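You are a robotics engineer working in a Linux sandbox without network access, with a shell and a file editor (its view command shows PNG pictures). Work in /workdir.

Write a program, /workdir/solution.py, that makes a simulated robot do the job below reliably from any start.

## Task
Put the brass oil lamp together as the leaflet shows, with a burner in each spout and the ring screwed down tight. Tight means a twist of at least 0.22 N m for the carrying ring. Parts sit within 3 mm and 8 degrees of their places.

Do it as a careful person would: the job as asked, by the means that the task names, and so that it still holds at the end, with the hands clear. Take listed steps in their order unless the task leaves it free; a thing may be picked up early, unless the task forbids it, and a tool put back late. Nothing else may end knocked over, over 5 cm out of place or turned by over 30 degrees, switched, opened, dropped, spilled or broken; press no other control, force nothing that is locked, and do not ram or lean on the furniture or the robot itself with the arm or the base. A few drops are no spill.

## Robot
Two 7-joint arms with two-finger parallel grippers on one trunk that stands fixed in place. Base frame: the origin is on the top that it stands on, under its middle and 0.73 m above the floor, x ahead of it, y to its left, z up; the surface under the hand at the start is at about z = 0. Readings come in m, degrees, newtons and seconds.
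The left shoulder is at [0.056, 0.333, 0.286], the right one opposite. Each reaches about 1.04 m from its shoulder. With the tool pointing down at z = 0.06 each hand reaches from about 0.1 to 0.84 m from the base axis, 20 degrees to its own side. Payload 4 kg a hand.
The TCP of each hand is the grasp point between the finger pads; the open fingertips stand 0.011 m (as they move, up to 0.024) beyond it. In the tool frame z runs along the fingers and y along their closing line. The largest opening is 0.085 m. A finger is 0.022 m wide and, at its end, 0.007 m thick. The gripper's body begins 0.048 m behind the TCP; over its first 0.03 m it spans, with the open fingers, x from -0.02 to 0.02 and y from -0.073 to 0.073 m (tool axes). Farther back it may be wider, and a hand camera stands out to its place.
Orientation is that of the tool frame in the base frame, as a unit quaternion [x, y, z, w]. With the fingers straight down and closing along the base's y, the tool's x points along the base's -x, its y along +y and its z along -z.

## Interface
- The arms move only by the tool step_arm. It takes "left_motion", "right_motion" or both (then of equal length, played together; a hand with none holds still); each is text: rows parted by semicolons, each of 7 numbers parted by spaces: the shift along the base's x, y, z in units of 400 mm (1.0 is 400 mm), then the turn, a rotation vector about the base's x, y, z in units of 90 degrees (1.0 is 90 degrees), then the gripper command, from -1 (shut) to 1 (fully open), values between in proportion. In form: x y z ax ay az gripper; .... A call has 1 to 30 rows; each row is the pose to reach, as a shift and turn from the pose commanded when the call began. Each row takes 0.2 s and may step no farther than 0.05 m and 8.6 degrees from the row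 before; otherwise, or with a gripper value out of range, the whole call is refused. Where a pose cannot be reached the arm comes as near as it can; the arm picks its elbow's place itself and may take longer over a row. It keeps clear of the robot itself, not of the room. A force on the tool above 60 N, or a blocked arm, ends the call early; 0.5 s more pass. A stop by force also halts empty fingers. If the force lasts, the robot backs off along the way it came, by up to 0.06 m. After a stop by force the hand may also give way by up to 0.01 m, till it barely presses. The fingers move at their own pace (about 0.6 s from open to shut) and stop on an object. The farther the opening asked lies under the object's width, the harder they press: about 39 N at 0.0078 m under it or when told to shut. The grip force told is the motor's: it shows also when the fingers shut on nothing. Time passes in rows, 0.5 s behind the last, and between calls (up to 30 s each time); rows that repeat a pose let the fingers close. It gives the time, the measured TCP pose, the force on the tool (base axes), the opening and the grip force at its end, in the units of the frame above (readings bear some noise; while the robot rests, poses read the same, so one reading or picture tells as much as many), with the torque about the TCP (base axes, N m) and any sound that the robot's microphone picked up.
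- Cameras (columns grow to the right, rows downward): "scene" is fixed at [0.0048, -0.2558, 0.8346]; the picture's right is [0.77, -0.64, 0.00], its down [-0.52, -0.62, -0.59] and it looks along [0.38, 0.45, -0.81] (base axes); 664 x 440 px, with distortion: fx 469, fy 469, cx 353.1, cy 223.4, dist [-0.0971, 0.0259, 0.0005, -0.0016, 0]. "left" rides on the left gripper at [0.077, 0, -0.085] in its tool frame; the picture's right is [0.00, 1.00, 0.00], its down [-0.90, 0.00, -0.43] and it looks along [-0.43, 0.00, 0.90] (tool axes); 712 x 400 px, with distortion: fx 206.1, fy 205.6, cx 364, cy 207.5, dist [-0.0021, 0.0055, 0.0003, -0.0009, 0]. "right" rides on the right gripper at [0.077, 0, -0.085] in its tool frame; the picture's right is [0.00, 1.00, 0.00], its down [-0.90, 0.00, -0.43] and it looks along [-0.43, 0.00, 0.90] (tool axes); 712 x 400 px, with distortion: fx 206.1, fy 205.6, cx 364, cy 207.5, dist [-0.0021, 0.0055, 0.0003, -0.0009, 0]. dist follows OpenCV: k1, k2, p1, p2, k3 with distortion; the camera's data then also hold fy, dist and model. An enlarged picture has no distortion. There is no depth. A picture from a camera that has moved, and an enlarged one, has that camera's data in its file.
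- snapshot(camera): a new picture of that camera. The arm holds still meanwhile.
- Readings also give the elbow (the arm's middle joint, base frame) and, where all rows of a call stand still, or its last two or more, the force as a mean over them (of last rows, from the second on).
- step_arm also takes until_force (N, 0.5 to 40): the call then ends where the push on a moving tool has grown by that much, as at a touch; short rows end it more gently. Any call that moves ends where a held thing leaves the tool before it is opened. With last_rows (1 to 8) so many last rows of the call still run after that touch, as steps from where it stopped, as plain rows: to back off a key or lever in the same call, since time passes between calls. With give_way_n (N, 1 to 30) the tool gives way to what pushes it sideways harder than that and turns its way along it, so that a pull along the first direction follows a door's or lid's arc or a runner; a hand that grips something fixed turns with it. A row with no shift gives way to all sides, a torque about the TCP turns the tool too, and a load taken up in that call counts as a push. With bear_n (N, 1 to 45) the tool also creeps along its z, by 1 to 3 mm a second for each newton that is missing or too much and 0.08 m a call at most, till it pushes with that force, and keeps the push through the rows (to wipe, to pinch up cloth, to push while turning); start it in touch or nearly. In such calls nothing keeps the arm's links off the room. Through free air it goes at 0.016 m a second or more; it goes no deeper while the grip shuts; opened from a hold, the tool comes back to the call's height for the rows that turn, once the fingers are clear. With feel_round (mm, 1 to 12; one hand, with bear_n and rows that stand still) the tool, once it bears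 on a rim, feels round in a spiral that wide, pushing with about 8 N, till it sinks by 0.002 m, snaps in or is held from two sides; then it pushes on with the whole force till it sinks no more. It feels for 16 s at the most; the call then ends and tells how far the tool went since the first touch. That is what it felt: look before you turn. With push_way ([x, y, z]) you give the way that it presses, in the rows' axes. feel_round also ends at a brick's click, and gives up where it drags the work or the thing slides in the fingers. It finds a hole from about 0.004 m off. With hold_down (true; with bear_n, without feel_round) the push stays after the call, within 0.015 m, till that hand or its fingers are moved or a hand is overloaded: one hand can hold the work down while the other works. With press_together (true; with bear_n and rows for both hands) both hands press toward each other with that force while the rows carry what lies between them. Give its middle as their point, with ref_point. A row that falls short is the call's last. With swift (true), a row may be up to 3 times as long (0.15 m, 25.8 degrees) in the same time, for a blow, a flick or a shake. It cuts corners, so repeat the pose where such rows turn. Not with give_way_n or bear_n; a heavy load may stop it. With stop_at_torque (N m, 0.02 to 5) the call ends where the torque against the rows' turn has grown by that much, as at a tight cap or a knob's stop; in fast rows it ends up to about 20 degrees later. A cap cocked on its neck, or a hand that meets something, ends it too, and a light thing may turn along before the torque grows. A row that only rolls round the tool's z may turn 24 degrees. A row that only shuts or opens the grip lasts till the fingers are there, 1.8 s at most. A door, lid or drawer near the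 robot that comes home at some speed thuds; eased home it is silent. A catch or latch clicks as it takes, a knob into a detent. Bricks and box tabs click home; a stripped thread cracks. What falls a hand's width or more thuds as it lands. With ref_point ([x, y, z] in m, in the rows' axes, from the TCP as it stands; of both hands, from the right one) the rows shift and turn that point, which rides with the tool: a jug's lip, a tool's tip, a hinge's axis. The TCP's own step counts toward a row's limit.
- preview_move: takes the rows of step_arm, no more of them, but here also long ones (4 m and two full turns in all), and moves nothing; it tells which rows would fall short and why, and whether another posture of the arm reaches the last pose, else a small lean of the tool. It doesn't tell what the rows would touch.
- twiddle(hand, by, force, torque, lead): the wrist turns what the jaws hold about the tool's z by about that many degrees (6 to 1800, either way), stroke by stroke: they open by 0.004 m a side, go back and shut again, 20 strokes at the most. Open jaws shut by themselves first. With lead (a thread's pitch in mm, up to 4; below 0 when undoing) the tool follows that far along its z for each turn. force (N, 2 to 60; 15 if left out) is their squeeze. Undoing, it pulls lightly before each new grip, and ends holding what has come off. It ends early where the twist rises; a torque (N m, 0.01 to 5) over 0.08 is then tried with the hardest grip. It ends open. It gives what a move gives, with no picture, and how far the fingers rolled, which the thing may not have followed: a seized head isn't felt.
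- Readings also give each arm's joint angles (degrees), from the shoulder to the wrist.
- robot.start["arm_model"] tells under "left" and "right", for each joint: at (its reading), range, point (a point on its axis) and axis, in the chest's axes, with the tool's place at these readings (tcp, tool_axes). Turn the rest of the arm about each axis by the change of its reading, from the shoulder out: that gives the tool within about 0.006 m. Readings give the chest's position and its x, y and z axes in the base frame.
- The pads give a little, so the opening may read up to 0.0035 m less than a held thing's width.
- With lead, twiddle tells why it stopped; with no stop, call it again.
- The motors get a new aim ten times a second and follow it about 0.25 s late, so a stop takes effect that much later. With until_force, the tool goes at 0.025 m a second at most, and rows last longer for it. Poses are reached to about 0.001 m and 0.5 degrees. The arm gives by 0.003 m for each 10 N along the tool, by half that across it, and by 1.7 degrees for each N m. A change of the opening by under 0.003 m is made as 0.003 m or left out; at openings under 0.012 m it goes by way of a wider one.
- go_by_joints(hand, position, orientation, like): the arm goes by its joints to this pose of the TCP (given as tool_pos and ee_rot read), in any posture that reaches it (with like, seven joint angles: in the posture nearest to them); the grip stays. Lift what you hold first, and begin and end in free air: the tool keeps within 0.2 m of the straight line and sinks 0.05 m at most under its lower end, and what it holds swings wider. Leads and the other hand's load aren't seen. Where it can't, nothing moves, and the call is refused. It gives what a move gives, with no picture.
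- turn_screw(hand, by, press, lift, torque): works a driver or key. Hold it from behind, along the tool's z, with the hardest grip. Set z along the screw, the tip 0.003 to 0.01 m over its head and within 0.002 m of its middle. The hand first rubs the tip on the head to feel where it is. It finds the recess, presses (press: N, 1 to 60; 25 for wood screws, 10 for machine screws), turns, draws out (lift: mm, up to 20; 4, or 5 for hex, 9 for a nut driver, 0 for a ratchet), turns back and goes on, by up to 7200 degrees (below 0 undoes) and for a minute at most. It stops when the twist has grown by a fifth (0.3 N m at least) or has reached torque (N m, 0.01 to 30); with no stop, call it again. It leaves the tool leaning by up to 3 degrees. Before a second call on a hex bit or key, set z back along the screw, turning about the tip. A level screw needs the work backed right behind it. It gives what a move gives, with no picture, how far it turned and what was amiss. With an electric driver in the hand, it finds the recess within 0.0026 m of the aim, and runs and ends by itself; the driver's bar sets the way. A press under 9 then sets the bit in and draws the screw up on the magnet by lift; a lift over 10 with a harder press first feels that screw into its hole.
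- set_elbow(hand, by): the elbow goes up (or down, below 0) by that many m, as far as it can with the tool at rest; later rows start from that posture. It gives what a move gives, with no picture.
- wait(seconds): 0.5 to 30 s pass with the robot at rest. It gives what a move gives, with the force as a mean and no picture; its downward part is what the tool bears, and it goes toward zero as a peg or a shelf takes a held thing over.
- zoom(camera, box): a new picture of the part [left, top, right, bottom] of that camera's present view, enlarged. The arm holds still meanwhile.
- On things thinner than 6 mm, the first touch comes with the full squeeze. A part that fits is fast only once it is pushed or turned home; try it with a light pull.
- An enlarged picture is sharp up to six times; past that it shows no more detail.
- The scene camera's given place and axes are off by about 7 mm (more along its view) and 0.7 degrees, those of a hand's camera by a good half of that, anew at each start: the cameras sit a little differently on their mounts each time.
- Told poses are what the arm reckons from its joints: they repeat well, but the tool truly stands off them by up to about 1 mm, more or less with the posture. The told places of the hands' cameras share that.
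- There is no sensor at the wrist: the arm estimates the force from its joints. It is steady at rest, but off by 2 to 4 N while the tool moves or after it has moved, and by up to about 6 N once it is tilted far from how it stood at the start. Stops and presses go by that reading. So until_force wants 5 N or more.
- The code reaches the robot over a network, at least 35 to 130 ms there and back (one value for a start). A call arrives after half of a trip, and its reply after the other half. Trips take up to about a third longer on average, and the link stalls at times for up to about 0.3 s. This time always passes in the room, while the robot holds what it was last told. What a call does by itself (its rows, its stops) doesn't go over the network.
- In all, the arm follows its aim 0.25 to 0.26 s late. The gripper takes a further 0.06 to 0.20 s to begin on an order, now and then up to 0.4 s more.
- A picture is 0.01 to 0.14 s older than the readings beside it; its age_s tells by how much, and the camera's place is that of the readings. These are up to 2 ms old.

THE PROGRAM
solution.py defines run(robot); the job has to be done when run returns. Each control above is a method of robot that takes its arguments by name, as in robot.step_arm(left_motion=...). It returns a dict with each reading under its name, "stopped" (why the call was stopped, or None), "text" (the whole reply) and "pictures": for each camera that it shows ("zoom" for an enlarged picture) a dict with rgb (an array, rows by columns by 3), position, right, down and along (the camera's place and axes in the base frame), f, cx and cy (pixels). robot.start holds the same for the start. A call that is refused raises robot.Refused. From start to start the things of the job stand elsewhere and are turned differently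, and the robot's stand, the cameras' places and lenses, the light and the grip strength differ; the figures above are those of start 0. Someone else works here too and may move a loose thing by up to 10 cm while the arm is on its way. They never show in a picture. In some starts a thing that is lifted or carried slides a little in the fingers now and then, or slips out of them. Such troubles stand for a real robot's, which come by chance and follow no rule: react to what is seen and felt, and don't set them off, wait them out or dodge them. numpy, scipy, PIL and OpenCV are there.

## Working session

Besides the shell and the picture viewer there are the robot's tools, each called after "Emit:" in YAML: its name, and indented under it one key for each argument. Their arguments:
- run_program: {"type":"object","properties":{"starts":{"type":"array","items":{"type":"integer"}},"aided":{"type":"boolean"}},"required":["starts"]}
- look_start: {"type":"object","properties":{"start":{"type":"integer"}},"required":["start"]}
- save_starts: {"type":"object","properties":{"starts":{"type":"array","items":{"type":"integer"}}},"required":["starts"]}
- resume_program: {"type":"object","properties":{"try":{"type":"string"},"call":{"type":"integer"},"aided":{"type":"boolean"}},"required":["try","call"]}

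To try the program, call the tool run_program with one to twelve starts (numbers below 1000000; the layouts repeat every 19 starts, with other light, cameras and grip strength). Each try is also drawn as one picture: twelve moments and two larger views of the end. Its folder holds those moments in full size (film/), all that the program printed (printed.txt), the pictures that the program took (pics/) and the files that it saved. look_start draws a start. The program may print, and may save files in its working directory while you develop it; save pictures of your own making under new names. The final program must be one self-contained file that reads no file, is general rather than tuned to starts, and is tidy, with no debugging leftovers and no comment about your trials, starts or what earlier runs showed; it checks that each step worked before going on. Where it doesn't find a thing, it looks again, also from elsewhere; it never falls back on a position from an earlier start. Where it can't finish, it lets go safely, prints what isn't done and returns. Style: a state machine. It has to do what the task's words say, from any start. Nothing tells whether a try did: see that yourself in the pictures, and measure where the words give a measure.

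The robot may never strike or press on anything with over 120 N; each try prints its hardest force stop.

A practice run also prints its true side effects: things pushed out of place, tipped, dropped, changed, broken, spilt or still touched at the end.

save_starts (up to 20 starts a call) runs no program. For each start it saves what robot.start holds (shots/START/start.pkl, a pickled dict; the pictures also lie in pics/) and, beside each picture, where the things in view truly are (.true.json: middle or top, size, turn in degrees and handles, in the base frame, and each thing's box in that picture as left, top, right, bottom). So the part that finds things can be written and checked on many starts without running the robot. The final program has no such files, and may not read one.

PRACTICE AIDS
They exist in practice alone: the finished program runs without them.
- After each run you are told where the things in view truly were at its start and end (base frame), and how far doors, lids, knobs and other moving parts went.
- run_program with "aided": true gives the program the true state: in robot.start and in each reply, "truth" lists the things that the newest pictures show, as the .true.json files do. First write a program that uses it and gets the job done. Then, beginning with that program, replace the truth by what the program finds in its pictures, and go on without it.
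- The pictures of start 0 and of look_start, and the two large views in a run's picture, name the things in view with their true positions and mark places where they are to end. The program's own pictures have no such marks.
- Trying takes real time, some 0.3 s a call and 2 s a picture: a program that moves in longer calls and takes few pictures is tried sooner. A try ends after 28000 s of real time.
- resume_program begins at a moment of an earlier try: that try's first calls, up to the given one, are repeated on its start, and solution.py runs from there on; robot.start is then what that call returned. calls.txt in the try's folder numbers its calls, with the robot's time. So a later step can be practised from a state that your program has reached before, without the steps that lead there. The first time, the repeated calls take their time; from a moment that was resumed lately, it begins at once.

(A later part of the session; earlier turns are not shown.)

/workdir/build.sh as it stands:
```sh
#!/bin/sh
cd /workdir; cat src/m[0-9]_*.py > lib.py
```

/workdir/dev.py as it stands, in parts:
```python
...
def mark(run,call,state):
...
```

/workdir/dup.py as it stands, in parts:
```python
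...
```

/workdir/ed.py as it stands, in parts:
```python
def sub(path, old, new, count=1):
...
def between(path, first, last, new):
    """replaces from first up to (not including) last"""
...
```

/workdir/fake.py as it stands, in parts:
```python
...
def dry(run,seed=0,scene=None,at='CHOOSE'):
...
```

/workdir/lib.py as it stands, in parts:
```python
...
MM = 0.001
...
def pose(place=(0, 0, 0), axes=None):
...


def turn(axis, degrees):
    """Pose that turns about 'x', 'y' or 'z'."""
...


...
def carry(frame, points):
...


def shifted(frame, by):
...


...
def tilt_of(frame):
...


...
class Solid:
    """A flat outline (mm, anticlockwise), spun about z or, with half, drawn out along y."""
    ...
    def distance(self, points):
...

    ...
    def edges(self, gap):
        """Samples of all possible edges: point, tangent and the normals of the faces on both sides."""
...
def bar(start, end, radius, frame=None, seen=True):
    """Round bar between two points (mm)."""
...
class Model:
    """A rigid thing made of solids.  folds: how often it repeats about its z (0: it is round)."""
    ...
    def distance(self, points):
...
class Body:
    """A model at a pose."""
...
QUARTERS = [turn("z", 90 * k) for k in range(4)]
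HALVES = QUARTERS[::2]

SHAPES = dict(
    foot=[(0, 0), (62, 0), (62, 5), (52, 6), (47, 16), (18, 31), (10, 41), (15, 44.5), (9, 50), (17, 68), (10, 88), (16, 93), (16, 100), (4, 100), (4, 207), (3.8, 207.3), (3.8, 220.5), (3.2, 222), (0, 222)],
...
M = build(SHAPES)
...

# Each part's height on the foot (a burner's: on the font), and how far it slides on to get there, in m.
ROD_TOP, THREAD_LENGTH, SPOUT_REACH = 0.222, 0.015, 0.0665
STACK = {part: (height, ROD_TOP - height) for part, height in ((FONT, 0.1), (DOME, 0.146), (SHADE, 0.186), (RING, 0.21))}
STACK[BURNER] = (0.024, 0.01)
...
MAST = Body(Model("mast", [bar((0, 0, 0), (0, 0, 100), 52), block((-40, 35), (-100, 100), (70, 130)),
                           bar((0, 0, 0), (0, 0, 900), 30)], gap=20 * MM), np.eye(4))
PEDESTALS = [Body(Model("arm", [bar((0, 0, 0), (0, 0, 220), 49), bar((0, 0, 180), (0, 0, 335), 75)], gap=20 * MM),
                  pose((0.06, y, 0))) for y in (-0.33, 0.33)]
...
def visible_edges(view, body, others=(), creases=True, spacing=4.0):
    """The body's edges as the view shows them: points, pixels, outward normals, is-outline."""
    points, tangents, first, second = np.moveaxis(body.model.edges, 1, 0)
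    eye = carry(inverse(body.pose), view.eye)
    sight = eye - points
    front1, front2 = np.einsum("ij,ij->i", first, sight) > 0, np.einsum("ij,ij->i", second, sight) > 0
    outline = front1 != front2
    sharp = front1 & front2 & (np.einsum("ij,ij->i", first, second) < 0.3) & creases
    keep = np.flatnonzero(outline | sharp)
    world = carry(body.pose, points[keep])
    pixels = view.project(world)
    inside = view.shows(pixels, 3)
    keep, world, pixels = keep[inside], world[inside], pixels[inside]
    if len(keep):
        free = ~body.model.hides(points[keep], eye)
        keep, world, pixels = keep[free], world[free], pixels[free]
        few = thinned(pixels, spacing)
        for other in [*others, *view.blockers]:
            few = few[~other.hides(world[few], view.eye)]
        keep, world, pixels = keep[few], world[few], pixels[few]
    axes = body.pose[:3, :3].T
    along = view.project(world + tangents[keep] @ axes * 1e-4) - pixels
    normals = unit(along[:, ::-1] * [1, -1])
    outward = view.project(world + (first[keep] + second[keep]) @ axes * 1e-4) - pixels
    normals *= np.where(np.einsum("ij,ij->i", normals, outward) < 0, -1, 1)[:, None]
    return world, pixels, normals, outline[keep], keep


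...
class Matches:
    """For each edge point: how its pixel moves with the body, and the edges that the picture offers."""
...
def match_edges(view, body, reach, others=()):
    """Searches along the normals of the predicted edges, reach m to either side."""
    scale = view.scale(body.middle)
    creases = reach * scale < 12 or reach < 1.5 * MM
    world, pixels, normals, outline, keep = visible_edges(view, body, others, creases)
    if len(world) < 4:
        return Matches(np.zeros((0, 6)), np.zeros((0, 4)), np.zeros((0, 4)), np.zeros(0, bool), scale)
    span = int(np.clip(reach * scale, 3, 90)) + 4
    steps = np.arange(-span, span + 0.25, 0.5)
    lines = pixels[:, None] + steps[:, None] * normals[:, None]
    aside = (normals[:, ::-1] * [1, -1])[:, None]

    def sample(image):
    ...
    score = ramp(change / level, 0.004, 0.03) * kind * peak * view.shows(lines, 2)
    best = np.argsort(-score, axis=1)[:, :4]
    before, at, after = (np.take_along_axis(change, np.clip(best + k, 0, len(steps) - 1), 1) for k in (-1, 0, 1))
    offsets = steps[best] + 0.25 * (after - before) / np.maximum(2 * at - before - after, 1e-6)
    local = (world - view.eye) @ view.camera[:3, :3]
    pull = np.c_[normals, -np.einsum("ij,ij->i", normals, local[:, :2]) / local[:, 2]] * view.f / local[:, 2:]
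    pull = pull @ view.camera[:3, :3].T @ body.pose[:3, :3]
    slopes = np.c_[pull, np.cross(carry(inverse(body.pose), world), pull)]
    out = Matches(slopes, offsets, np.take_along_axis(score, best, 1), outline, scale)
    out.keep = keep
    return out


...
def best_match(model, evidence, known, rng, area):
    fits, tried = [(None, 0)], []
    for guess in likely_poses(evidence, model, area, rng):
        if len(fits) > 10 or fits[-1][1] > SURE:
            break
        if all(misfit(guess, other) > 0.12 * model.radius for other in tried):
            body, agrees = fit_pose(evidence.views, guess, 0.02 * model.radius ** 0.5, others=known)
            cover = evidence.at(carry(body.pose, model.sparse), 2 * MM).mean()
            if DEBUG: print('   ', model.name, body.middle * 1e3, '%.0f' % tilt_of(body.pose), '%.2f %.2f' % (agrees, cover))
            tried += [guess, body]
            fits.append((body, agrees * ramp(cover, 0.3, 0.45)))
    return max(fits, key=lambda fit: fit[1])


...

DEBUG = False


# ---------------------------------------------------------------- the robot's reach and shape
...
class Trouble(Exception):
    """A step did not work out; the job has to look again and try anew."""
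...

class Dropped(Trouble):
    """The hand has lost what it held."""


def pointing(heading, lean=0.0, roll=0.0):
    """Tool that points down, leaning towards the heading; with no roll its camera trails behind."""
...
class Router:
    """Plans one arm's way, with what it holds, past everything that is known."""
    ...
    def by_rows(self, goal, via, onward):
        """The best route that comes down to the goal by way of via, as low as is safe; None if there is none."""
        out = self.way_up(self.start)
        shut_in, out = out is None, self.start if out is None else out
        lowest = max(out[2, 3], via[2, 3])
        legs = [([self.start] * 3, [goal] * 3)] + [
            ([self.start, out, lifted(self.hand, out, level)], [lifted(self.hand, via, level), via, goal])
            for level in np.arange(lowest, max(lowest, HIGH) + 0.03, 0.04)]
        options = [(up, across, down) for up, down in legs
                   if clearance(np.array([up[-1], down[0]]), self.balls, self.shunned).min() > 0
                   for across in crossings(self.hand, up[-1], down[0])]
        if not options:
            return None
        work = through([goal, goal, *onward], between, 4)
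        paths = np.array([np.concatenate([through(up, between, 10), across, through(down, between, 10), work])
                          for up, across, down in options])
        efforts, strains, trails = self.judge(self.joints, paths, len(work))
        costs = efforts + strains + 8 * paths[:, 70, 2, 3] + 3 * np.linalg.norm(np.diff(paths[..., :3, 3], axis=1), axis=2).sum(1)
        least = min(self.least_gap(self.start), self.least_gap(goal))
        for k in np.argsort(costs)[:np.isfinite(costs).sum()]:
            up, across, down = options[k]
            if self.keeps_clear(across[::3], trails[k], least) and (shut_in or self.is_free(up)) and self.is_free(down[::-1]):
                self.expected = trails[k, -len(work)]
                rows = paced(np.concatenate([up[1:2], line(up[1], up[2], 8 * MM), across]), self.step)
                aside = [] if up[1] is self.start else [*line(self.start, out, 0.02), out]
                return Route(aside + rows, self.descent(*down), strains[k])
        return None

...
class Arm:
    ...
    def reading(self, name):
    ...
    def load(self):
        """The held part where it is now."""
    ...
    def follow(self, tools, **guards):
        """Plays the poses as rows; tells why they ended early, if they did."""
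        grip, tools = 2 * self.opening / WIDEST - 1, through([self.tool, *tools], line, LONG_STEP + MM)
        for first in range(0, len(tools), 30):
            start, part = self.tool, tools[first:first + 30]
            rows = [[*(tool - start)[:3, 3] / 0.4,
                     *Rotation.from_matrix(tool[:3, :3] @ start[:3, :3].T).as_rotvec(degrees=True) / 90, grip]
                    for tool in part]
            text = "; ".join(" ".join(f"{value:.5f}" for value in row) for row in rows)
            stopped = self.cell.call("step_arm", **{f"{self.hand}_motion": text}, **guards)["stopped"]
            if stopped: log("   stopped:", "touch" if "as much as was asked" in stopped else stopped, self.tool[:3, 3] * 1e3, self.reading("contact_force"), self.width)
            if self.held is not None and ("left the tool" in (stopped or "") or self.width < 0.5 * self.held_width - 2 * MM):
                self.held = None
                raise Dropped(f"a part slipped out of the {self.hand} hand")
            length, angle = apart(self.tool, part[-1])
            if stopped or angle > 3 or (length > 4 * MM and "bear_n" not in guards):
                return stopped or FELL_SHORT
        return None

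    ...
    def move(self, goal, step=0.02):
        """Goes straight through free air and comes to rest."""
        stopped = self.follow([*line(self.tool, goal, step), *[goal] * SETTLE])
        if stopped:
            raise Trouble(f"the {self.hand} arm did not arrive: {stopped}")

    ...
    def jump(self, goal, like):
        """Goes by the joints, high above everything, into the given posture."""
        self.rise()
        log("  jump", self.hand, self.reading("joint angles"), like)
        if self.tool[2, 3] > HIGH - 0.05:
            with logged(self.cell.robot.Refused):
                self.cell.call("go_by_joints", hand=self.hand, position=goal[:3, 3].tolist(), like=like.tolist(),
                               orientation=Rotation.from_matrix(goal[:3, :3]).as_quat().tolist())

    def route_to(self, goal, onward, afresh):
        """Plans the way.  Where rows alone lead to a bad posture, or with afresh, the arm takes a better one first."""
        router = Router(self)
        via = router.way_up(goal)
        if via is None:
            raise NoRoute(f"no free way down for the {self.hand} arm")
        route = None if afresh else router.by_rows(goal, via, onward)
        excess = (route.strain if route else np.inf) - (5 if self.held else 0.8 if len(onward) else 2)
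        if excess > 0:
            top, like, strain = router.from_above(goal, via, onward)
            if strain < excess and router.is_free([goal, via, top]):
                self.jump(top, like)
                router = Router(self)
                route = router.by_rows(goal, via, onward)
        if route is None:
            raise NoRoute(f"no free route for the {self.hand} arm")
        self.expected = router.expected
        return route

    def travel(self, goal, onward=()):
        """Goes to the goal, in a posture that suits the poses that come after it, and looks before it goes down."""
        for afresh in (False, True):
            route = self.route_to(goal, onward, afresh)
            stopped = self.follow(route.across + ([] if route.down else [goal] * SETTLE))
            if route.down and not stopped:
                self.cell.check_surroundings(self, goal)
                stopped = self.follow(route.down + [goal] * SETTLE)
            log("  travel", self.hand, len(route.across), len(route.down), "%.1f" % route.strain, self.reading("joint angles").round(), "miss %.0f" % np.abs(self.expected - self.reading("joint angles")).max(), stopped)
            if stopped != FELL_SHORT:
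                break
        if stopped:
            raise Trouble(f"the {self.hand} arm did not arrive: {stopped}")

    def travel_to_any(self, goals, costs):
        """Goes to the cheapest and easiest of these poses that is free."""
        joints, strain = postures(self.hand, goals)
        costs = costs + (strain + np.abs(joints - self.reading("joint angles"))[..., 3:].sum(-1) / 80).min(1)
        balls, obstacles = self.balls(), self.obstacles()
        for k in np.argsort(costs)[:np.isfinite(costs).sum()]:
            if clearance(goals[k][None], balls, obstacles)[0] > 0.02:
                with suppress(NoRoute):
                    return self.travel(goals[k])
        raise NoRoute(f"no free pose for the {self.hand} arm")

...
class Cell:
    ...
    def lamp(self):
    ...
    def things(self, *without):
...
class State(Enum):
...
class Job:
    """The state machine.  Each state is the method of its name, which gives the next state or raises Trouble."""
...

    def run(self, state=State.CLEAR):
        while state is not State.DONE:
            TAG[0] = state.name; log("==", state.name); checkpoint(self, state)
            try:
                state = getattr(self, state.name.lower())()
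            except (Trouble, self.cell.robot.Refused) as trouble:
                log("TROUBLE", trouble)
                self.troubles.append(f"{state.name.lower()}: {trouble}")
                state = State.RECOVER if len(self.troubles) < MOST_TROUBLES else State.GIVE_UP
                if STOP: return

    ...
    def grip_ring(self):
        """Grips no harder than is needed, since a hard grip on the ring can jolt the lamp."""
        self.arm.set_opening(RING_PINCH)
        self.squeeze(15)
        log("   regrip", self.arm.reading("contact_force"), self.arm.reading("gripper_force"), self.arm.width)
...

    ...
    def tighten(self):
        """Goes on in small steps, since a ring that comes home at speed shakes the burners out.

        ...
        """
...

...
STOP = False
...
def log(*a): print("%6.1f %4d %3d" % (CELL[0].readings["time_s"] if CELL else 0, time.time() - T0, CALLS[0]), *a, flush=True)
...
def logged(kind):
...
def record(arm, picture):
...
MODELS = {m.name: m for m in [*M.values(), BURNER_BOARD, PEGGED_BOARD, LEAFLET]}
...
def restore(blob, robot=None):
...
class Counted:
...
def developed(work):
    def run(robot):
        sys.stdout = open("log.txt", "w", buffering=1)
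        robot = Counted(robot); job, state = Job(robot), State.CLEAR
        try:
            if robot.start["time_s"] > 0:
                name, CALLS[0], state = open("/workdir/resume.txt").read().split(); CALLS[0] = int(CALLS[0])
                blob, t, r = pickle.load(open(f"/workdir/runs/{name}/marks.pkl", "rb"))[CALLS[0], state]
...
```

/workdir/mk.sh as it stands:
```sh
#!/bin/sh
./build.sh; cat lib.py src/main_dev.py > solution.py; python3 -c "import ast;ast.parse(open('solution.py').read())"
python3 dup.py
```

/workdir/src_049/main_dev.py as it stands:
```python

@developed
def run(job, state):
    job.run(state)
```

```bash
cd /workdir; cat fake.py; cat dev.py | head -70; grep -n "M\[\|M\.\|SHAPES" dev.py fake.py src/m9_dev.py
```

```text
"""kinematic dry run of the whole job from the first CHOOSE of a run"""
from dev import *
import lib,sys,time,collections
class Fake:
    class Refused(Exception): pass
    def __init__(s,r): s.r=dict(r);s.start=s.r;s.job=None
    def put(s,hand,q,T=None):
        F,pl,_=linkage(hand,q[None]);T=F[0] if T is None else T
        s.r.update({f'{hand}_joint angles':q,f'{hand}_tool_pos':T[:3,3]-s.job.cell.arms[hand].bias,f'{hand}_ee_rot':Rotation.from_matrix(T[:3,:3]).as_quat(),f'{hand}_elbow':pl[0,3]})
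    def step_arm(s,**a):
        hand='left' if 'left_motion' in a else 'right';arm=s.job.cell.arms[hand];T=arm.tool
        rows=np.array([r.split() for r in a[hand+'_motion'].split(';')],float)
        tools=[pose(T[:3,3]+r[:3]*.4,Rotation.from_rotvec(r[3:6]*90,degrees=True).as_matrix()@T[:3,:3]) for r in rows]
        for p,q in zip([T]+tools,tools):
            l,g=apart(p,q);assert l<0.05 and g<8.6 or 1 and print('LONG ROW',l,g) is None
        path=through([T,T]+tools,between,3);tr=track(hand,arm.reading('joint angles'),path[None])[0]
        bad=np.flatnonzero(np.isnan(tr[3:,0]));k=bad[0]+2 if len(bad) else len(tr)-1
        if arm.held: STAT['carry rows']+=len(rows);STAT['top']=max(STAT['top'],int(path[:,2,3].max()*1e3))
        if not a.get('until_force') and len(rows)>2:
            c=clearance(path[::2],arm.balls(),arm.obstacles())
            if c.min()<min(c[0],c[-1],0)-2*MM: print('COLLISION',TAG[0],c.min(),c[0],c[-1]);STAT['collision']+=1
        s.put(hand,tr[k] if np.isfinite(tr[k,0]) else arm.reading('joint angles'),path[k])
        w=(rows[-1,6]+1)/2*WIDEST
        s.r[hand+'_width']=w if w>1e-4 else s.job.move.width-MM
        s.r['time_s']+=0.5+0.2*len(rows)
        return dict(s.r,stopped=None)
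    def go_by_joints(s,hand,position,orientation,like):
        STAT['jump held' if s.job.cell.arms[hand].held else 'jump']+=1
        s.put(hand,np.array(like),pose(position,Rotation.from_quat(orientation).as_matrix()));s.r['time_s']+=7;return dict(s.r,stopped=None)
STAT=collections.Counter()
class Dummy:
    def __init__(s,arm): s.eye=(arm.tool@LENS)[:3,3]
Arm.look=lambda s,*a,**k:Dummy(s)
Cell.check_surroundings=lambda *a:None
Cell.follow_part=lambda *a:None
Cell.follow_lamp=lambda *a:np.eye(4)
Cell.inspect=lambda s,part:s.close_views(s.use_for(part),part,2)
Cell.read_lamp=lambda s,arm:s.close_views(arm,s.foot,3)
Cell.survey=lambda s:[(s.use(a.hand).rise(),[a.travel(shifted(pointing(180),(x,y*a.side,HIGH))) for x,y in STATIONS]) for a in sorted(s.arms.values(),key=lambda arm:arm is not s.active)]
Job.see_load=lambda s:True
Job.sighting_poses=lambda s,h,f:[h]
lib.fit_pose=lambda views,body,*a,**k:(body,1.0)
def lower(s,h,step): s.arm.slide(shifted(s.arm.tool,UP*(max(h,5*MM if s.screwing else 0)-s.height())),0.01,until_force=7)
Job.lower=lower
def screw(s):
    arm=s.arm;print('ring wrist',round(arm.wrist));s.tight=True;s.cell.mounted[-1].pose=s.cell.seats(RING)[0].pose;arm.set_opening(RING_OPENING);arm.back_out(0.07);return State.CHECK
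Job.screw=screw
def sot(s):
    s.arm.home_in(s.tool_above_seat(s.move.seat.entry+3*MM));s.lower(0,MM);return True
Job.set_on_thread=sot
def dry(run,seed=0,scene=None,at='CHOOSE'):
    keys=[k for k in pickle.load(open(f'runs/{run}/marks.pkl','rb')) if k[1]==at]
    j=mark(run,*keys[0]);f=Fake(j.cell.readings);f.job=j;j.cell.robot=f;j.cell.rng=np.random.default_rng(seed)
    for k,v in Cell(f).__dict__.items(): j.cell.__dict__.setdefault(k,v)
    for k,v in Job(f).__dict__.items(): j.__dict__.setdefault(k,v)
    for a in j.cell.arms.values():
        for k,v in Arm(j.cell,a.hand).__dict__.items(): a.__dict__.setdefault(k,v)
    # settle rough poses onto the truth
    V=pickle.load(open(f'runs/{run}/views.pkl','rb'))
    for b in j.cell.loose:
        if b.model is BURNER and V[0]['truth'] and at=='CHOOSE':
            t=truth_of(V[0],'burner',b.middle);R=turn('z',j.cell.rng.uniform(0,360))@turn('y',t['tilt'])
            b.pose=shifted(R,np.array(t['centre'])-R[:3,:3]@BURNER.middle)
    if scene: scene(j)
    lib.CELL[:]=[j.cell];STAT.clear();out=sys.stdout;t=time.time();lib.checkpoint=lambda *a:None
    sys.stdout=open(f'/tmp/dry_{run}_{seed}.txt','w')
    try: j.run(State.CHOOSE)
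    finally: sys.stdout.close();sys.stdout=out
    print(run,seed,'%ds real %ds sim'%(time.time()-t,f.r['time_s']),len(j.cell.mounted),dict(STAT),j.troubles,flush=True)
if __name__=='__main__':
    for a in sys.argv[1:]:
        run,_,seed=a.partition(':');dry(run,int(seed or 0))
from lib import *
import pickle
from PIL import Image
from mont import mont
np.set_printoptions(precision=2,suppress=True,linewidth=170)
def load(run):
    V=pickle.load(open(f"runs/{run}/views.pkl","rb"))
    for v in V:
        if v["rgb"].ndim<3: v["rgb"]=cv2.imdecode(v["rgb"],1)
    return V
def draw(view,bodies,z=1,others=()):
    im=cv2.resize(view.rgb.astype('u1'),None,fx=z,fy=z,interpolation=cv2.INTER_CUBIC)
    for b in bodies:
        e=visible_edges(view,b,[o for o in [*bodies,*others] if o is not b])
        for p,o in zip(e[1],e[3]): cv2.circle(im,tuple(np.round(((p+0.5)*z-0.5)*16).astype(int)),12,(255,0,0) if o else (0,80,255),-1,cv2.LINE_AA,4)
    return Image.fromarray(im)
NAMES={'lamp foot':'foot','lamp font':'font','wick burner':'burner','font dome':'dome','shade holder':'shade','carrying ring':'ring'}
def truth_of(v,key,near=None):
    c=[t for t in v['truth'] if NAMES.get(t['name'])==key]
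    if near is not None: c.sort(key=lambda t:np.linalg.norm(np.array(t['centre'])-near))
    return c[0]
def guess(model,t,views,reach=4*MM,verbose=False):
    """pose from truth (centre,tilt) by trying tilt directions"""
    best=None
    for az in (range(0,360,20) if t['tilt']>3 else [0]):
      for spin in ([0] if model.folds==0 else range(0,360//model.folds,30) if t['tilt']>3 else [t['yaw']]):
        T=turn('z',az)@turn('y',t['tilt'])@turn('z',spin);T[:3,3]=np.array(t['centre'])-T[:3,:3]@model.middle
        b=Body(model,T);pts=carry(T,model.sparse);s=0
        for v in views:
            p=v.project(pts);ok=v.shows(p);p=p[ok].astype(int);s+=cv2.GaussianBlur(v.masks['brass'],(0,0),5)[p[:,1],p[:,0]].sum()
        best=(best or [])+[(s,b)]
    best.sort(key=lambda x:-x[0])
    r=[fit_pose(views,b,reach) for s,b in best[:4]]
    return max(r,key=lambda x:x[1])

def views_of(V,mounts=None,casts=None,doubt=0.2*MM):
    casts=casts or {}
    return [View(v,(mounts or {}).get(v['hand'],np.eye(4)),casts.get(v['hand'],(-0.12,0.12)),doubt) for v in V]
def calibrated(V,M):
    mounts={};casts={}
    for h in HANDS:
        P=[v for v in V if v['hand']==h and v['name']=='pano'];C=[v for v in V if v['hand']==h and v['name']=='cal']
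        if not C: continue
        casts[h]=table_hue((P or C)[0]['rgb']);t=truth_of(C[0],'foot')['centre']
        mounts[h]=fit_mount(views_of(C,None,casts),Body(M['foot'],pose((*t[:2],0))))[0]
    return mounts,casts

import lib
def sets(runs,key):
    """(views, body, others) for each closely viewed thing of this kind"""
    out=[]
    for run in runs:
        V=load(run)
        for tag in sorted({v['name'] for v in V if v['name'].endswith(M[key].name) and v['name'][0].isdigit()}):
            P=[v for v in V if v['name']==tag]
            vs=[]
            for v in P:
                w=View(v,v['mount'],v['cast'],0.4*MM);w.blockers=[Hand(v['tool'],v['width'])];vs.append(w)
            models={m.name:m for m in [*M.values(),BURNER_BOARD,PEGGED_BOARD,LEAFLET]}
            bodies=[Body(models[n],T) for n,T in V[-1]['bodies'] if n in models]
            aim=vs[-1].eye+unit(vs[-1].rays(vs[-1].size/2))*0.2
            b=min((b for b in bodies if b.model is M[key]),key=lambda b:sum(np.linalg.norm(w.project(b.middle)-w.size/2) for w in vs))
            out.append([vs,b,[o for o in bodies if o is not b],run,truth_of(V[0],key,b.middle) if any(NAMES.get(t['name'])==key for t in V[0]['truth']) else None])
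    return out
def crop(view,b,size=330,others=(),over=True):
    c=view.project(b.middle);r=b.model.radius*view.scale(b.middle)*1.15;z=size/(2*r)
    im=draw(view,[b] if over else [],z,others)
    x,y=(c+0.5)*z
    return im.crop((int(x-size/2),int(y-size/2),int(x+size/2),int(y+size/2)))
RUNS=['017_start0','017_start3','017_start4','017_start16']
dev.py:45:        mounts[h]=fit_mount(views_of(C,None,casts),Body(M['foot'],pose((*t[:2],0))))[0]
dev.py:54:        for tag in sorted({v['name'] for v in V if v['name'].endswith(M[key].name) and v['name'][0].isdigit()}):
dev.py:59:            models={m.name:m for m in [*M.values(),BURNER_BOARD,PEGGED_BOARD,LEAFLET]}
dev.py:62:            b=min((b for b in bodies if b.model is M[key]),key=lambda b:sum(np.linalg.norm(w.project(b.middle)-w.size/2) for w in vs))
src/m9_dev.py:20:MODELS = {m.name: m for m in [*M.values(), BURNER_BOARD, PEGGED_BOARD, LEAFLET]}
```

```bash
cd /workdir; export PYTHONPATH=$PYTHONPATH:/workdir; python3 - <<'EOF'
import pickle, lib
pickle.dump({m.name:(m.edges,m.sparse,m.middle,m.radius) for m in lib.M.values()},open('/tmp/models_before.pkl','wb'))
EOF
cat > /tmp/e.py <<'EOF'
from ed import *
between('m2','SHAPES = dict(','# Each part\'s height','''ROD_TOP, THREAD_LENGTH, SPOUT_REACH = 222 * MM, 15 * MM, 66.5 * MM

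FOOT = Model("foot", [Solid([(0, 0), (62, 0), (62, 5), (52, 6), (47, 16), (18, 31), (10, 41), (15, 44.5), (9, 50), (17, 68),
                             (10, 88), (16, 93), (16, 100), (4, 100), (4, 207), (3.8, 207.3), (3.8, 220.5), (3.2, 222),
                             (0, 222)])], 0, stands=True)

BOWL = [(4.5, 0), (14.5, 0), (15, 3), (26, 12.7), (26, 31.4), (23.8, 37), (19, 40.5), (22, 43), (22, 46), (4.5, 46)]
NECK = [(24, 11), (47.5, 13.4), (59, 17.7), (59, 28), (24, 28)]
SPOUT = [(0, 15), (4.5, 15), (9.5, 20.5), (9.5, 34), (6, 34), (5, 32.5), (5, 22), (0, 22)]
FONT = Model("font", [Solid(BOWL)] + [Solid(NECK, 5, quarter) for quarter in QUARTERS]
             + [Solid(SPOUT, None, quarter @ pose((SPOUT_REACH, 0, 0))) for quarter in QUARTERS], 4)

BURNER = Model("burner", [Solid([(0, 0), (2.7, 0), (4.5, 2.6), (4.5, 10), (8, 10), (8, 12.3), (7, 13), (7, 23.6), (8, 24.6),
                                 (8, 26.3), (2.8, 28), (0, 28)]),
                          bar((0, 0, 27.5), (0, 0, 34), 2.7, seen=False)], 0, 0.5 * MM)

DOME = Model("dome", [Solid([(4.5, 0), (23, 0), (23, 1.5), (18.3, 9.6), (8, 15), (12, 20), (12, 33), (8, 37), (11, 40),
                             (4.5, 40)])], 0)

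HUB = [(4.5, 0), (13, 0), (13, 2.5), (12, 3.5), (12, 19), (13, 20), (13, 24), (4.5, 24)]
SHIELD = [(0, 1), (16, 8.2), (24, 27), (24, 45), (10, 42), (0, 48), (-10, 42), (-24, 45), (-24, 27), (-16, 8.2)]
BRANCH = [(10, 0, 12), (30, 0, 7), (46.4, 0, 17.6), (63.5, 0, 17.6)]
SHADE = Model("shade holder", [Solid(HUB)]
              + [Solid(SHIELD, 0.8, half @ pose((63.6 * MM, 0, 0)) @ turn("z", 90)) for half in HALVES]
              + [bar(a, b, 2.5, half) for half in HALVES for a, b in zip(BRANCH, BRANCH[1:])], 2)

SOCKET = [(4.2, 0), (11, 0), (11, 4), (9, 6), (9, 19), (4.6, 23.4), (0, 24), (0, 16), (4.2, 16)]
LOOP = [(13, -4), (21, -4), (22, 0), (21, 4), (13, 4), (12, 0)]
RING = Model("ring", [Solid(SOCKET), Solid(LOOP, None, pose((0, 0, 42 * MM)) @ turn("x", 90))], 2)

''')
sub('m2','ROD_TOP, THREAD_LENGTH, SPOUT_REACH = 0.222, 0.015, 0.0665\n','')
sub('m2','HALVES = QUARTERS[::2]\n\n','HALVES = QUARTERS[::2]\n')
sub('m9','MODELS = {','M = dict(foot=FOOT, font=FONT, burner=BURNER, dome=DOME, shade=SHADE, ring=RING)\nMODELS = {')
sub('m3','\n\nDEBUG = False','')
sub('m3',"            if DEBUG: print('   ', model.name, body.middle * 1e3, '%.0f' % tilt_of(body.pose), '%.2f %.2f' % (agrees, cover))\n",'')
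sub('m3','''    out = Matches(slopes, offsets, np.take_along_axis(score, best, 1), outline, scale)
    out.keep = keep
    return out
''','''    return Matches(slopes, offsets, np.take_along_axis(score, best, 1), outline, scale)
''')
sub('m3','world, pixels, normals, outline, keep = visible_edges','world, pixels, normals, outline = visible_edges')
sub('m3','return world, pixels, normals, outline[keep], keep','return world, pixels, normals, outline[keep]')
sub('m4','''class Dropped(Trouble):
    """The hand has lost what it held."""


''','')
sub('m4','raise Dropped(','raise Trouble(')
sub('m4','                self.expected = trails[k, -len(work)]\n','')
sub('m4','        self.expected = router.expected\n','')
sub('m4',''' "miss %.0f" % np.abs(self.expected - self.reading("joint angles")).max(),''','')
sub('m4','''                router = Router(self)
                route = router.by_rows(goal, via, onward)
''','''                route = Router(self).by_rows(goal, via, onward)
''')
sub('m7','''"""Goes on in small steps, since a ring that comes home at speed shakes the burners out.''','''"""Goes on in small steps, so that the ring comes home gently.''')
sub('m7','''"""Grips no harder than is needed, since a hard grip on the ring can jolt the lamp."""''','''"""Grips no harder than is needed, so as not to shake the lamp."""''')
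EOF
python3 /tmp/e.py; ./mk.sh; python3 - <<'EOF'
import pickle, lib, numpy as np
B=pickle.load(open('/tmp/models_before.pkl','rb'))
for m in lib.M.values():
    e,s,mid,r=B[m.name]; print(m.name, e.shape==m.edges.shape and np.allclose(e,m.edges), s.shape==m.sparse.shape and np.allclose(s,m.sparse), np.allclose(mid,m.middle), r==m.radius)
EOF
cat > tidy.py <<'EOF'
"""builds final.py from src without the development hooks"""
import re,glob,ast
text=''.join(open(f).read() for f in sorted(glob.glob('src/m[1-7]_*.py')))
out=[]
for l in text.split('\n'):
    s=l.strip()
    if s.startswith(('log(','record(','TAG[0]','if STOP','if stopped: log(')): continue
    out.append(l.replace('with logged(','with suppress('))
text='\n'.join(out).rstrip()+'\n\n\ndef run(robot):\n    Job(robot).run()\n'
text=text.replace('    def run(self, state=State.CLEAR):\n','    def run(self):\n        state = State.CLEAR\n')
ast.parse(text); open('final.py','w').write(text)
print(len(text.split('\n')),'lines; longest',max(map(len,text.split('\n'))))
EOF
python3 tidy.py; grep -n "log(\|fmt(\|TAG\|STOP\|print(" final.py
```

```text
foot True True True True
font True True True True
burner True True True True
dome True True True True
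shade holder True True True True
ring True True True True
2350 lines; longest 141
360:    r, g, b = np.moveaxis(np.log(cv2.GaussianBlur(rgb.astype(np.float32), (0, 0), 0.8) + 6), -1, 0)
2344:        print("Not done: " + "; ".join(self.faults() or ["the last check"]) + f". Last trouble, in {self.troubles[-1]}.")
```

```bash
cd /workdir; export PYTHONPATH=$PYTHONPATH:/workdir; cat > synth.py <<'EOF'
"""dry runs on made-up layouts: parts mixed from the known layouts, jittered and turned"""
from fake import *
import glob,os
RUNS=[os.path.basename(d) for d in sorted(glob.glob('runs/04[89]_start*'))+[f'runs/045_start{k}' for k in (76,77,78)]]
def first(run):
    keys=[k for k in pickle.load(open(f'runs/{run}/marks.pkl','rb')) if k[1]=='CHOOSE']
    return mark(run,*keys[0]).cell
POOL=collections.defaultdict(list)
for r in RUNS:
    c=first(r);o=c.furniture[0].pose[:3,3]*(1,1,0)
    for b in c.loose: POOL[b.model.name].append((shifted(b.pose,-o),[Body(f.model,shifted(f.pose,-o)) for f in c.furniture[1:]]))
    POOL['foot'].append(c.foot.pose[:3,3]-o)
def touch(model,T,boards):
    p=carry(T,model.sparse);return np.min([p[:,2]]+[b.distance(p) for b in boards],0)
def scene(j):
    c=j.cell;rng=np.random.default_rng(int(c.rng.integers(1<<30)));o=c.furniture[0].pose[:3,3]*(1,1,0)
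    L=np.array([rng.choice([0.556,0.606]) if rng.random()<0.85 else rng.choice([0.53,0.64]),rng.choice([-0.2,-0.15,-0.15,-0.1,-0.1,-0.05,0,0.05,0.1,0.1,0.15,0.15,0.2]),0])
    base=np.array([round(o[0]/0.05)*0.05+0.006,round(o[1]/0.05)*0.05,0]);d=L-base;o=o+d
    for f in c.furniture: f.pose=shifted(f.pose,d)
    c.foot.pose=pose(o+POOL['foot'][rng.integers(len(POOL['foot']))]*(1,1,0)+np.r_[rng.normal(size=2)*0.005,0]);c.loose=[]
    for model in (FONT,SHADE,DOME,RING,BURNER,BURNER,BURNER,BURNER):
        while True:
            T0,boards=POOL[model.name][rng.integers(len(POOL[model.name]))];g0=touch(model,T0,boards);mid=carry(T0,model.middle)
            T=pose(mid+o+np.r_[rng.normal(size=2)*0.025,0])@turn('z',rng.uniform(0,360))@pose(-mid)@T0
            g=touch(model,T,c.furniture[1:]);b=Body(model,T);p=carry(T,model.sparse);low=g0<g0.min()+3*MM
            if g.min()<min(g0.min(),0)-MM or (g[low]<g0.min()+4*MM).mean()<0.9: continue
            if min(x.distance(p).min() for x in [MAST,*PEDESTALS,c.furniture[0],c.foot,*c.loose])<0.012: continue
            if p[:,0].min()<0.08 or abs(p[:,1]-o[1]).max()>0.47: continue
            c.loose.append(b);break
    print('  leaflet',L[:2],end=' ')
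if __name__=='__main__':
    for seed in range(int(sys.argv[1]),int(sys.argv[2])):
        try: dry(RUNS[seed%len(RUNS)],seed,scene)
        except Exception: import traceback;print('CRASH',seed,traceback.format_exc()[-600:])
EOF
sed -i "s/s.r\[hand+'_width'\]=w if w>1e-4 else/s.r[hand+'_width']=w if w>1e-4 else/" fake.py
(OMP_NUM_THREADS=1 OPENBLAS_NUM_THREADS=1 python3 synth.py 100 130 > /tmp/syn_a.txt 2>&1 &); (OMP_NUM_THREADS=1 OPENBLAS_NUM_THREADS=1 python3 synth.py 130 160 > /tmp/syn_b.txt 2>&1 &); sleep 560; cat /tmp/syn_a.txt /tmp/syn_b.txt | cut -c1-260
```

```text
  leaflet [ 0.56 -0.15] 048_start84 100 155s real 726s sim 8 {'jump': 10, 'carry rows': 584, 'top': 344} []
  leaflet [ 0.61 -0.05] 048_start85 101 52s real 640s sim 8 {'carry rows': 535, 'top': 420, 'jump': 2, 'jump held': 1} []
  leaflet [0.64 0.  ] 048_start86 102 82s real 669s sim 8 {'carry rows': 562, 'top': 305, 'jump': 6} []
  leaflet [0.61 0.1 ] 045_start76 130 50s real 620s sim 8 {'carry rows': 503, 'top': 420, 'jump': 1, 'jump held': 1} []
  leaflet [0.56 0.1 ] 045_start77 131 29s real 590s sim 8 {'carry rows': 477, 'top': 344, 'jump': 2} []
  leaflet [0.53 0.05] 045_start78 132 61s real 675s sim 8 {'carry rows': 601, 'top': 344, 'jump': 2} []
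  leaflet [ 0.61 -0.15] 048_start79 133 73s real 645s sim 8 {'carry rows': 483, 'top': 304, 'jump': 3} []
  leaflet [ 0.61 -0.2 ] 048_start80 134 28s real 562s sim 8 {'carry rows': 474, 'top': 304, 'jump': 1} []
  leaflet [0.56 0.05] 048_start81 135 29s real 570s sim 8 {'carry rows': 459, 'top': 420, 'jump': 2, 'jump held': 1} []
  leaflet [ 0.64 -0.15] 048_start82 136 26s real 587s sim 8 {'carry rows': 460, 'top': 304, 'jump': 5} []
  leaflet [ 0.56 -0.15] 048_start83 137 50s real 631s sim 8 {'carry rows': 510, 'top': 420, 'jump': 9, 'jump held': 1} []
  leaflet [0.56 0.  ] 048_start84 138 30s real 598s sim 8 {'jump': 3, 'carry rows': 468, 'top': 304} []
  leaflet [ 0.56 -0.05] 048_start85 139 58s real 672s sim 8 {'carry rows': 544, 'top': 420, 'jump held': 2, 'jump': 3} []
  leaflet [ 0.61 -0.15] 048_start86 140 42s real 603s sim 8 {'carry rows': 516, 'top': 304, 'jump': 5} []
```

```bash
sleep 570; cat /tmp/syn_a.txt /tmp/syn_b.txt | cut -c1-330 | grep -v " 8 {.*\[\]$"; cat /tmp/syn_?.txt | wc -l; ps aux | grep synth | head -3
```

```text
14
agent     4864  0.0  0.0   4320  2652 ?        S    21:28   0:00 grep synth
```

```bash
cd /workdir; ls -lt /tmp/dry_* | head -4; which py-spy; pkill -INT -f synth.py; sleep 2; tail -12 /tmp/syn_a.txt; tail -12 /tmp/syn_b.txt
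```

```text
-rw-r--r-- 1 agent agent 48785 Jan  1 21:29 /tmp/dry_049_start87_141.txt
-rw-r--r-- 1 agent agent 57244 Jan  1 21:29 /tmp/dry_049_start87_103.txt
-rw-r--r-- 1 agent agent 13271 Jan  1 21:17 /tmp/dry_048_start86_140.txt
-rw-r--r-- 1 agent agent 15385 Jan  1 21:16 /tmp/dry_048_start85_139.txt
  leaflet [ 0.56 -0.15] 048_start84 100 155s real 726s sim 8 {'jump': 10, 'carry rows': 584, 'top': 344} []
  leaflet [ 0.61 -0.05] 048_start85 101 52s real 640s sim 8 {'carry rows': 535, 'top': 420, 'jump': 2, 'jump held': 1} []
  leaflet [0.64 0.  ] 048_start86 102 82s real 669s sim 8 {'carry rows': 562, 'top': 305, 'jump': 6} []
  leaflet [0.61 0.1 ] 045_start76 130 50s real 620s sim 8 {'carry rows': 503, 'top': 420, 'jump': 1, 'jump held': 1} []
  leaflet [0.56 0.1 ] 045_start77 131 29s real 590s sim 8 {'carry rows': 477, 'top': 344, 'jump': 2} []
  leaflet [0.53 0.05] 045_start78 132 61s real 675s sim 8 {'carry rows': 601, 'top': 344, 'jump': 2} []
  leaflet [ 0.61 -0.15] 048_start79 133 73s real 645s sim 8 {'carry rows': 483, 'top': 304, 'jump': 3} []
  leaflet [ 0.61 -0.2 ] 048_start80 134 28s real 562s sim 8 {'carry rows': 474, 'top': 304, 'jump': 1} []
  leaflet [0.56 0.05] 048_start81 135 29s real 570s sim 8 {'carry rows': 459, 'top': 420, 'jump': 2, 'jump held': 1} []
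  leaflet [ 0.64 -0.15] 048_start82 136 26s real 587s sim 8 {'carry rows': 460, 'top': 304, 'jump': 5} []
  leaflet [ 0.56 -0.15] 048_start83 137 50s real 631s sim 8 {'carry rows': 510, 'top': 420, 'jump': 9, 'jump held': 1} []
  leaflet [0.56 0.  ] 048_start84 138 30s real 598s sim 8 {'jump': 3, 'carry rows': 468, 'top': 304} []
  leaflet [ 0.56 -0.05] 048_start85 139 58s real 672s sim 8 {'carry rows': 544, 'top': 420, 'jump held': 2, 'jump': 3} []
  leaflet [ 0.61 -0.15] 048_start86 140 42s real 603s sim 8 {'carry rows': 516, 'top': 304, 'jump': 5} []which: no py-spy in (/usr/local/sbin:/usr/local/bin:/usr/sbin:/usr/bin:/sbin:/bin)
```

```bash
cd /workdir; pkill -f synth.py; for f in /tmp/dry_049_start87_141.txt /tmp/dry_049_start87_103.txt; do grep "plan \|TROUBLE" $f | cut -c1-100 | tail -14; echo; done
```

```text
 103.8  482   0 plan font True left 1.3 [371.19 -80.78 100.  ] 0
 178.3  610   0 TROUBLE no way to grip the burner
 211.1  735   0 TROUBLE no way to grip the burner
 244.7  859   0 TROUBLE no way to grip the burner
 278.3  990   0 TROUBLE no way to grip the burner
 311.1 1124   0 TROUBLE no way to grip the burner

 105.2  293   0 plan font True left 1.8 [349.57  92.8  100.  ] 0
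 164.2  408   0 TROUBLE no way to grip the burner
 194.7  528   0 plan burner False right 42.1 [143.    39.63   8.  ] 90
 195.6  648   0 plan burner False left 43.2 [343.   539.63   8.  ] 90
 201.6  766   0 plan burner False left 47.4 [383.   479.63   8.  ] 90
 202.5  886   0 TROUBLE no way to grip the burner
 226.9 1010   0 plan burner False right 47.7 [143.    39.63   8.  ] 90
 227.8 1137   0 plan burner False right 53.9 [143.    39.63   8.  ] 90
```

```bash
cd /workdir; export PYTHONPATH=$PYTHONPATH:/workdir; grep -A30 "plan font" /tmp/dry_049_start87_141.txt | tail -5 | cut -c1-150;  grep "grip burner" /tmp/dry_049_start87_141.txt | head -8 | cut -c1-150; cat > /tmp/t.py <<'EOF'
from synth import *
for seed in (141,103):
    keys=[k for k in pickle.load(open(f'runs/049_start87/marks.pkl','rb')) if k[1]=='CHOOSE']
    j=mark('049_start87',*keys[0]);j.cell.rng=np.random.default_rng(seed)
    print([ (b.model.name,(b.middle*1e3).round(),round(tilt_of(b.pose))) for b in j.cell.things()])
    for b in j.cell.loose:
        if b.model is BURNER: j.cell.rng.uniform(0,360)
    scene(j);print()
    for b in j.cell.things(): print(b.model.name,(b.middle*1e3).round(),round(tilt_of(b.pose)),round(b.lowest*1e3,1))
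print(sorted(round(carry(T,BURNER.sparse)[:,2].min()*1e3) for T,_ in POOL['burner']))
EOF
python3 /tmp/t.py
```

```text
 178.3  502   0    grip burner 16 cost 96.0 left gap [-6.11  1.34] [-25.   0.   1.   4.  20. 108.] cover 0.45
 178.3  503   0    grip burner 16 cost 88.2 right gap [-5.15  1.48] [-24.   0.   3.   6.  24. 229.] cover 0.52
 178.3  506   0    grip burner 16 cost 90.3 right gap [-4.82  1.17] [-31.   0.   2.   6.  26.  66.] cover 0.41
 178.3  507   0    grip burner 16 cost 89.4 right gap [-3.45  0.89] [-23.   0.   2.   5.  24. 374.] cover 0.46
 178.3  509   0    grip burner 16 cost 99.0 left gap [-4.11  1.02] [-23.   0.   2.   7.  23. 122.] cover 0.33
 178.3  487   0    grip burner 16 cost 218.3 right gap [-8.57 -3.61] [-96.   0.   5.   9.  31. 220.] cover 0.49
 178.3  492   0    grip burner 16 cost 90.9 right gap [-4.99  1.43] [ 27.   1.   1.   5. 204. 303.] cover 0.40
 178.3  493   0    grip burner 16 cost 82.7 right gap [-4.04  1.06] [-23.   0.   3.   6.  25. 201.] cover 0.49
 178.3  494   0    grip burner 16 cost 93.2 left gap [-5.87  1.86] [ 24.   1.   2.   5. 200.  67.] cover 0.52
 178.3  496   0    grip burner 16 cost 91.7 right gap [-4.12  1.29] [-24.   0.   0.   4.  20. 252.] cover 0.35
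 178.3  499   0    grip burner 16 cost 92.3 right gap [-5.28  1.26] [ 23.   1.   2.   6. 200. 297.] cover 0.49
 178.3  500   0    grip burner 16 cost 86.1 right gap [-4.75  1.3 ] [-24.   0.   3.   6.  24. 222.] cover 0.52
 178.3  502   0    grip burner 16 cost 96.0 left gap [-6.11  1.34] [-25.   0.   1.   4.  20. 108.] cover 0.45
[('leaflet', array([608., 150., 132.]), 0), ('burner board', array([386., -61.,  13.]), 0), ('pegged board', array([385., 360.,  13.]), 0), ('foot', array([406., 143., 112.]), 0), ('font', array([297., 421.,  37.]), 0), ('shade holder', array([406., -36.,  39.]), 0), ('dome', array([451., 318.,  37.]), 0), ('ring', array([ 436., -172.,    8.]), 98), ('burner', array([320.,  60.,   7.]), 93), ('burner', array([186., -25.,  18.]), 0), ('burner', array([252.,  20.,  17.]), 1), ('burner', array([ 301., -202.,   17.]), 0)]
  leaflet [ 0.61 -0.1 ] 
leaflet [ 608. -100.  132.] 0 0.0
burner board [ 386. -311.   13.] 0 -0.0
pegged board [385. 110.  13.] 0 -0.0
foot [371. -81. 111.] 0 0.0
font [317. 174.  37.] 0 13.6
shade holder [ 390. -343.   39.] 0 15.3
dome [576. 208.  14.] 106 -1.6
ring [ 350. -268.   24.] 98 16.5
burner [ 288. -207.    9.] 158 -2.8
burner [ 366. -175.   10.] 48 -3.3
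burner [ 338. -475.   14.] 26 -2.3
burner [ 182. -346.   18.] 1 1.2
[('leaflet', array([608., 150., 132.]), 0), ('burner board', array([386., -61.,  13.]), 0), ('pegged board', array([385., 360.,  13.]), 0), ('foot', array([406., 143., 112.]), 0), ('font', array([297., 421.,  37.]), 0), ('shade holder', array([406., -36.,  39.]), 0), ('dome', array([451., 318.,  37.]), 0), ('ring', array([ 436., -172.,    8.]), 98), ('burner', array([320.,  60.,   7.]), 93), ('burner', array([186., -25.,  18.]), 0), ('burner', array([252.,  20.,  17.]), 1), ('burner', array([ 301., -202.,   17.]), 0)]
  leaflet [0.56 0.1 ] 
leaflet [558. 100. 132.] 0 0.0
burner board [ 336. -111.   13.] 0 -0.0
pegged board [335. 310.  13.] 0 -0.0
foot [350.  93. 111.] 0 0.0
font [300. 316.  38.] 0 14.7
shade holder [ 372. -205.   30.] 8 -1.0
dome [372. 298.  35.] 0 15.4
ring [268. -71.  24.] 98 16.7
burner [123. -69.  10.] 92 1.4
burner [ 140. -162.   18.] 1 1.5
burner [264.  32.   9.] 158 -2.8
burner [ 232. -216.   18.] 1 1.2
[-6, -5, -5, -4, -3, -3, -2, -2, -2, -2, -2, -2, -1, -1, -1, -1, 0, 0, 0, 0, 0, 0, 0, 0, 0, 1, 1, 1, 1, 1, 1, 1, 1, 1, 1, 1, 1, 1, 1, 2, 2, 2, 2, 2, 2, 2, 2, 2, 3, 4, 6, 6, 7, 7, 7, 7, 7, 7, 7, 7, 7, 8, 8, 8, 8, 8, 8, 8, 8, 8, 8, 8, 9, 9, 11]
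```

```bash
cd /workdir; export PYTHONPATH=$PYTHONPATH:/workdir; python3 - <<'EOF'
s=open('synth.py').read()
s=s.replace("    for b in c.loose: POOL[b.model.name].append(","""    M_=pickle.load(open(f'runs/{r}/marks.pkl','rb'));seen=[]
    for k in M_:
        if k[1]!='PLAN': continue
        b=restore(M_[k][0]).part
        if any(x.model is b.model and np.linalg.norm(x.middle-b.middle)<0.02 for x in c.loose) and not any(np.linalg.norm(x.middle-b.middle)<0.01 for x in seen): seen.append(b)
    for b in seen: POOL[b.model.name].append(""")
s=s.replace("if __name__=='__main__':","lib.MOST_TROUBLES=4\nif __name__=='__main__':")
open('synth.py','w').write(s)
EOF
python3 - <<'EOF'
from synth import *
for n in ('burner','font','dome','shade holder','ring'):
    print(n,sorted((round(tilt_of(T)),round(carry(T,MODELS[n].sparse)[:,2].min()*1e3)) for T,_ in POOL[n]))
EOF
(OMP_NUM_THREADS=1 OPENBLAS_NUM_THREADS=1 python3 synth.py 200 230 > /tmp/syn_a.txt 2>&1 &); (OMP_NUM_THREADS=1 OPENBLAS_NUM_THREADS=1 python3 synth.py 230 260 > /tmp/syn_b.txt 2>&1 &); sleep 500; cat /tmp/syn_a.txt /tmp/syn_b.txt | cut -c1-330 | grep -v " 8 {.*\[\]$"; cat /tmp/syn_?.txt | wc -l
```

```text
burner [(0, -2), (0, -1), (0, -1), (0, -1), (0, -1), (0, 0), (0, 0), (0, 0), (0, 0), (0, 0), (0, 0), (0, 0), (0, 0), (0, 0), (0, 0), (0, 0), (0, 0), (0, 0), (0, 0), (0, 0), (0, 0), (0, 1), (0, 1), (0, 1), (0, 1), (0, 1), (0, 1), (0, 1), (0, 1), (0, 1), (0, 1), (0, 2), (0, 2), (0, 2), (0, 5), (0, 5), (0, 5), (0, 6), (0, 6), (0, 6), (0, 6), (0, 6), (0, 6), (0, 6), (0, 6), (0, 6), (0, 6), (0, 6), (0, 7), (0, 7), (0, 7), (0, 7), (0, 7), (0, 7), (0, 7), (0, 8), (0, 8), (0, 8), (1, 0), (1, 0), (1, 1), (1, 8), (2, 2), (90, -1), (90, -1), (90, -1), (90, -1), (90, 0), (90, 0), (90, 0), (90, 1), (90, 1), (90, 1), (90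, 1), (90, 1), (90, 2)]
font [(0, 15), (0, 15), (0, 15), (0, 15), (0, 16), (0, 16), (0, 16), (0, 16), (0, 16), (0, 16), (0, 16), (0, 16), (0, 16), (0, 16), (0, 17), (0, 17), (0, 17), (7, 1), (8, 1)]
dome [(0, 15), (0, 16), (0, 16), (0, 16), (0, 16), (0, 17), (0, 17), (0, 17), (0, 17), (0, 17), (0, 17), (0, 18), (28, 1), (28, 1), (29, 1), (31, 0), (106, 0), (106, 0), (106, 1)]
shade holder [(0, -1), (0, 0), (0, 14), (0, 15), (0, 15), (0, 15), (0, 16), (0, 16), (0, 16), (0, 16), (0, 17), (0, 17), (7, -1), (7, 0), (25, -1), (25, 1), (67, 0), (77, 0)]
ring [(0, 19), (78, 3), (82, 1), (85, 2), (86, 0), (96, 17), (97, 2), (98, 1), (98, 1), (98, 1), (98, 1), (98, 15), (98, 16), (98, 16), (98, 17), (98, 17), (98, 17), (98, 17), (98, 17)]
13
```

```bash
cd /workdir; ps aux | grep synth | grep -v grep | wc -l; cat /tmp/syn_a.txt /tmp/syn_b.txt | cut -c1-330 | grep -v " 8 {.*\[\]$"; cat /tmp/syn_?.txt | wc -l; ls -la solution.py final.py lib.py
```

```text
2
29
-rw-r--r-- 1 agent agent 116668 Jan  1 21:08 final.py
-rw-r--r-- 1 agent agent 125117 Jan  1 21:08 lib.py
-rw-r--r-- 1 agent agent 125169 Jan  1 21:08 solution.py
```

```bash
sleep 575; cat /tmp/syn_a.txt /tmp/syn_b.txt | cut -c1-330 | grep -v " 8 {.*\[\]$"; cat /tmp/syn_?.txt | wc -l
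```

```text
48
```

```bash
sleep 300; cat /tmp/syn_a.txt /tmp/syn_b.txt | cut -c1-330 | grep -v " 8 {.*\[\]$"; cat /tmp/syn_?.txt | wc -l; grep -h "collision" /tmp/syn_?.txt | cut -c1-200;  ps aux | grep synth | grep -v grep | wc -l
```

```text
58
2
```

```bash
cd /workdir; pkill -f synth.py; ./mk.sh; tail -4 solution.py
```

```text
@developed
def run(job, state):
    job.run(state)
```

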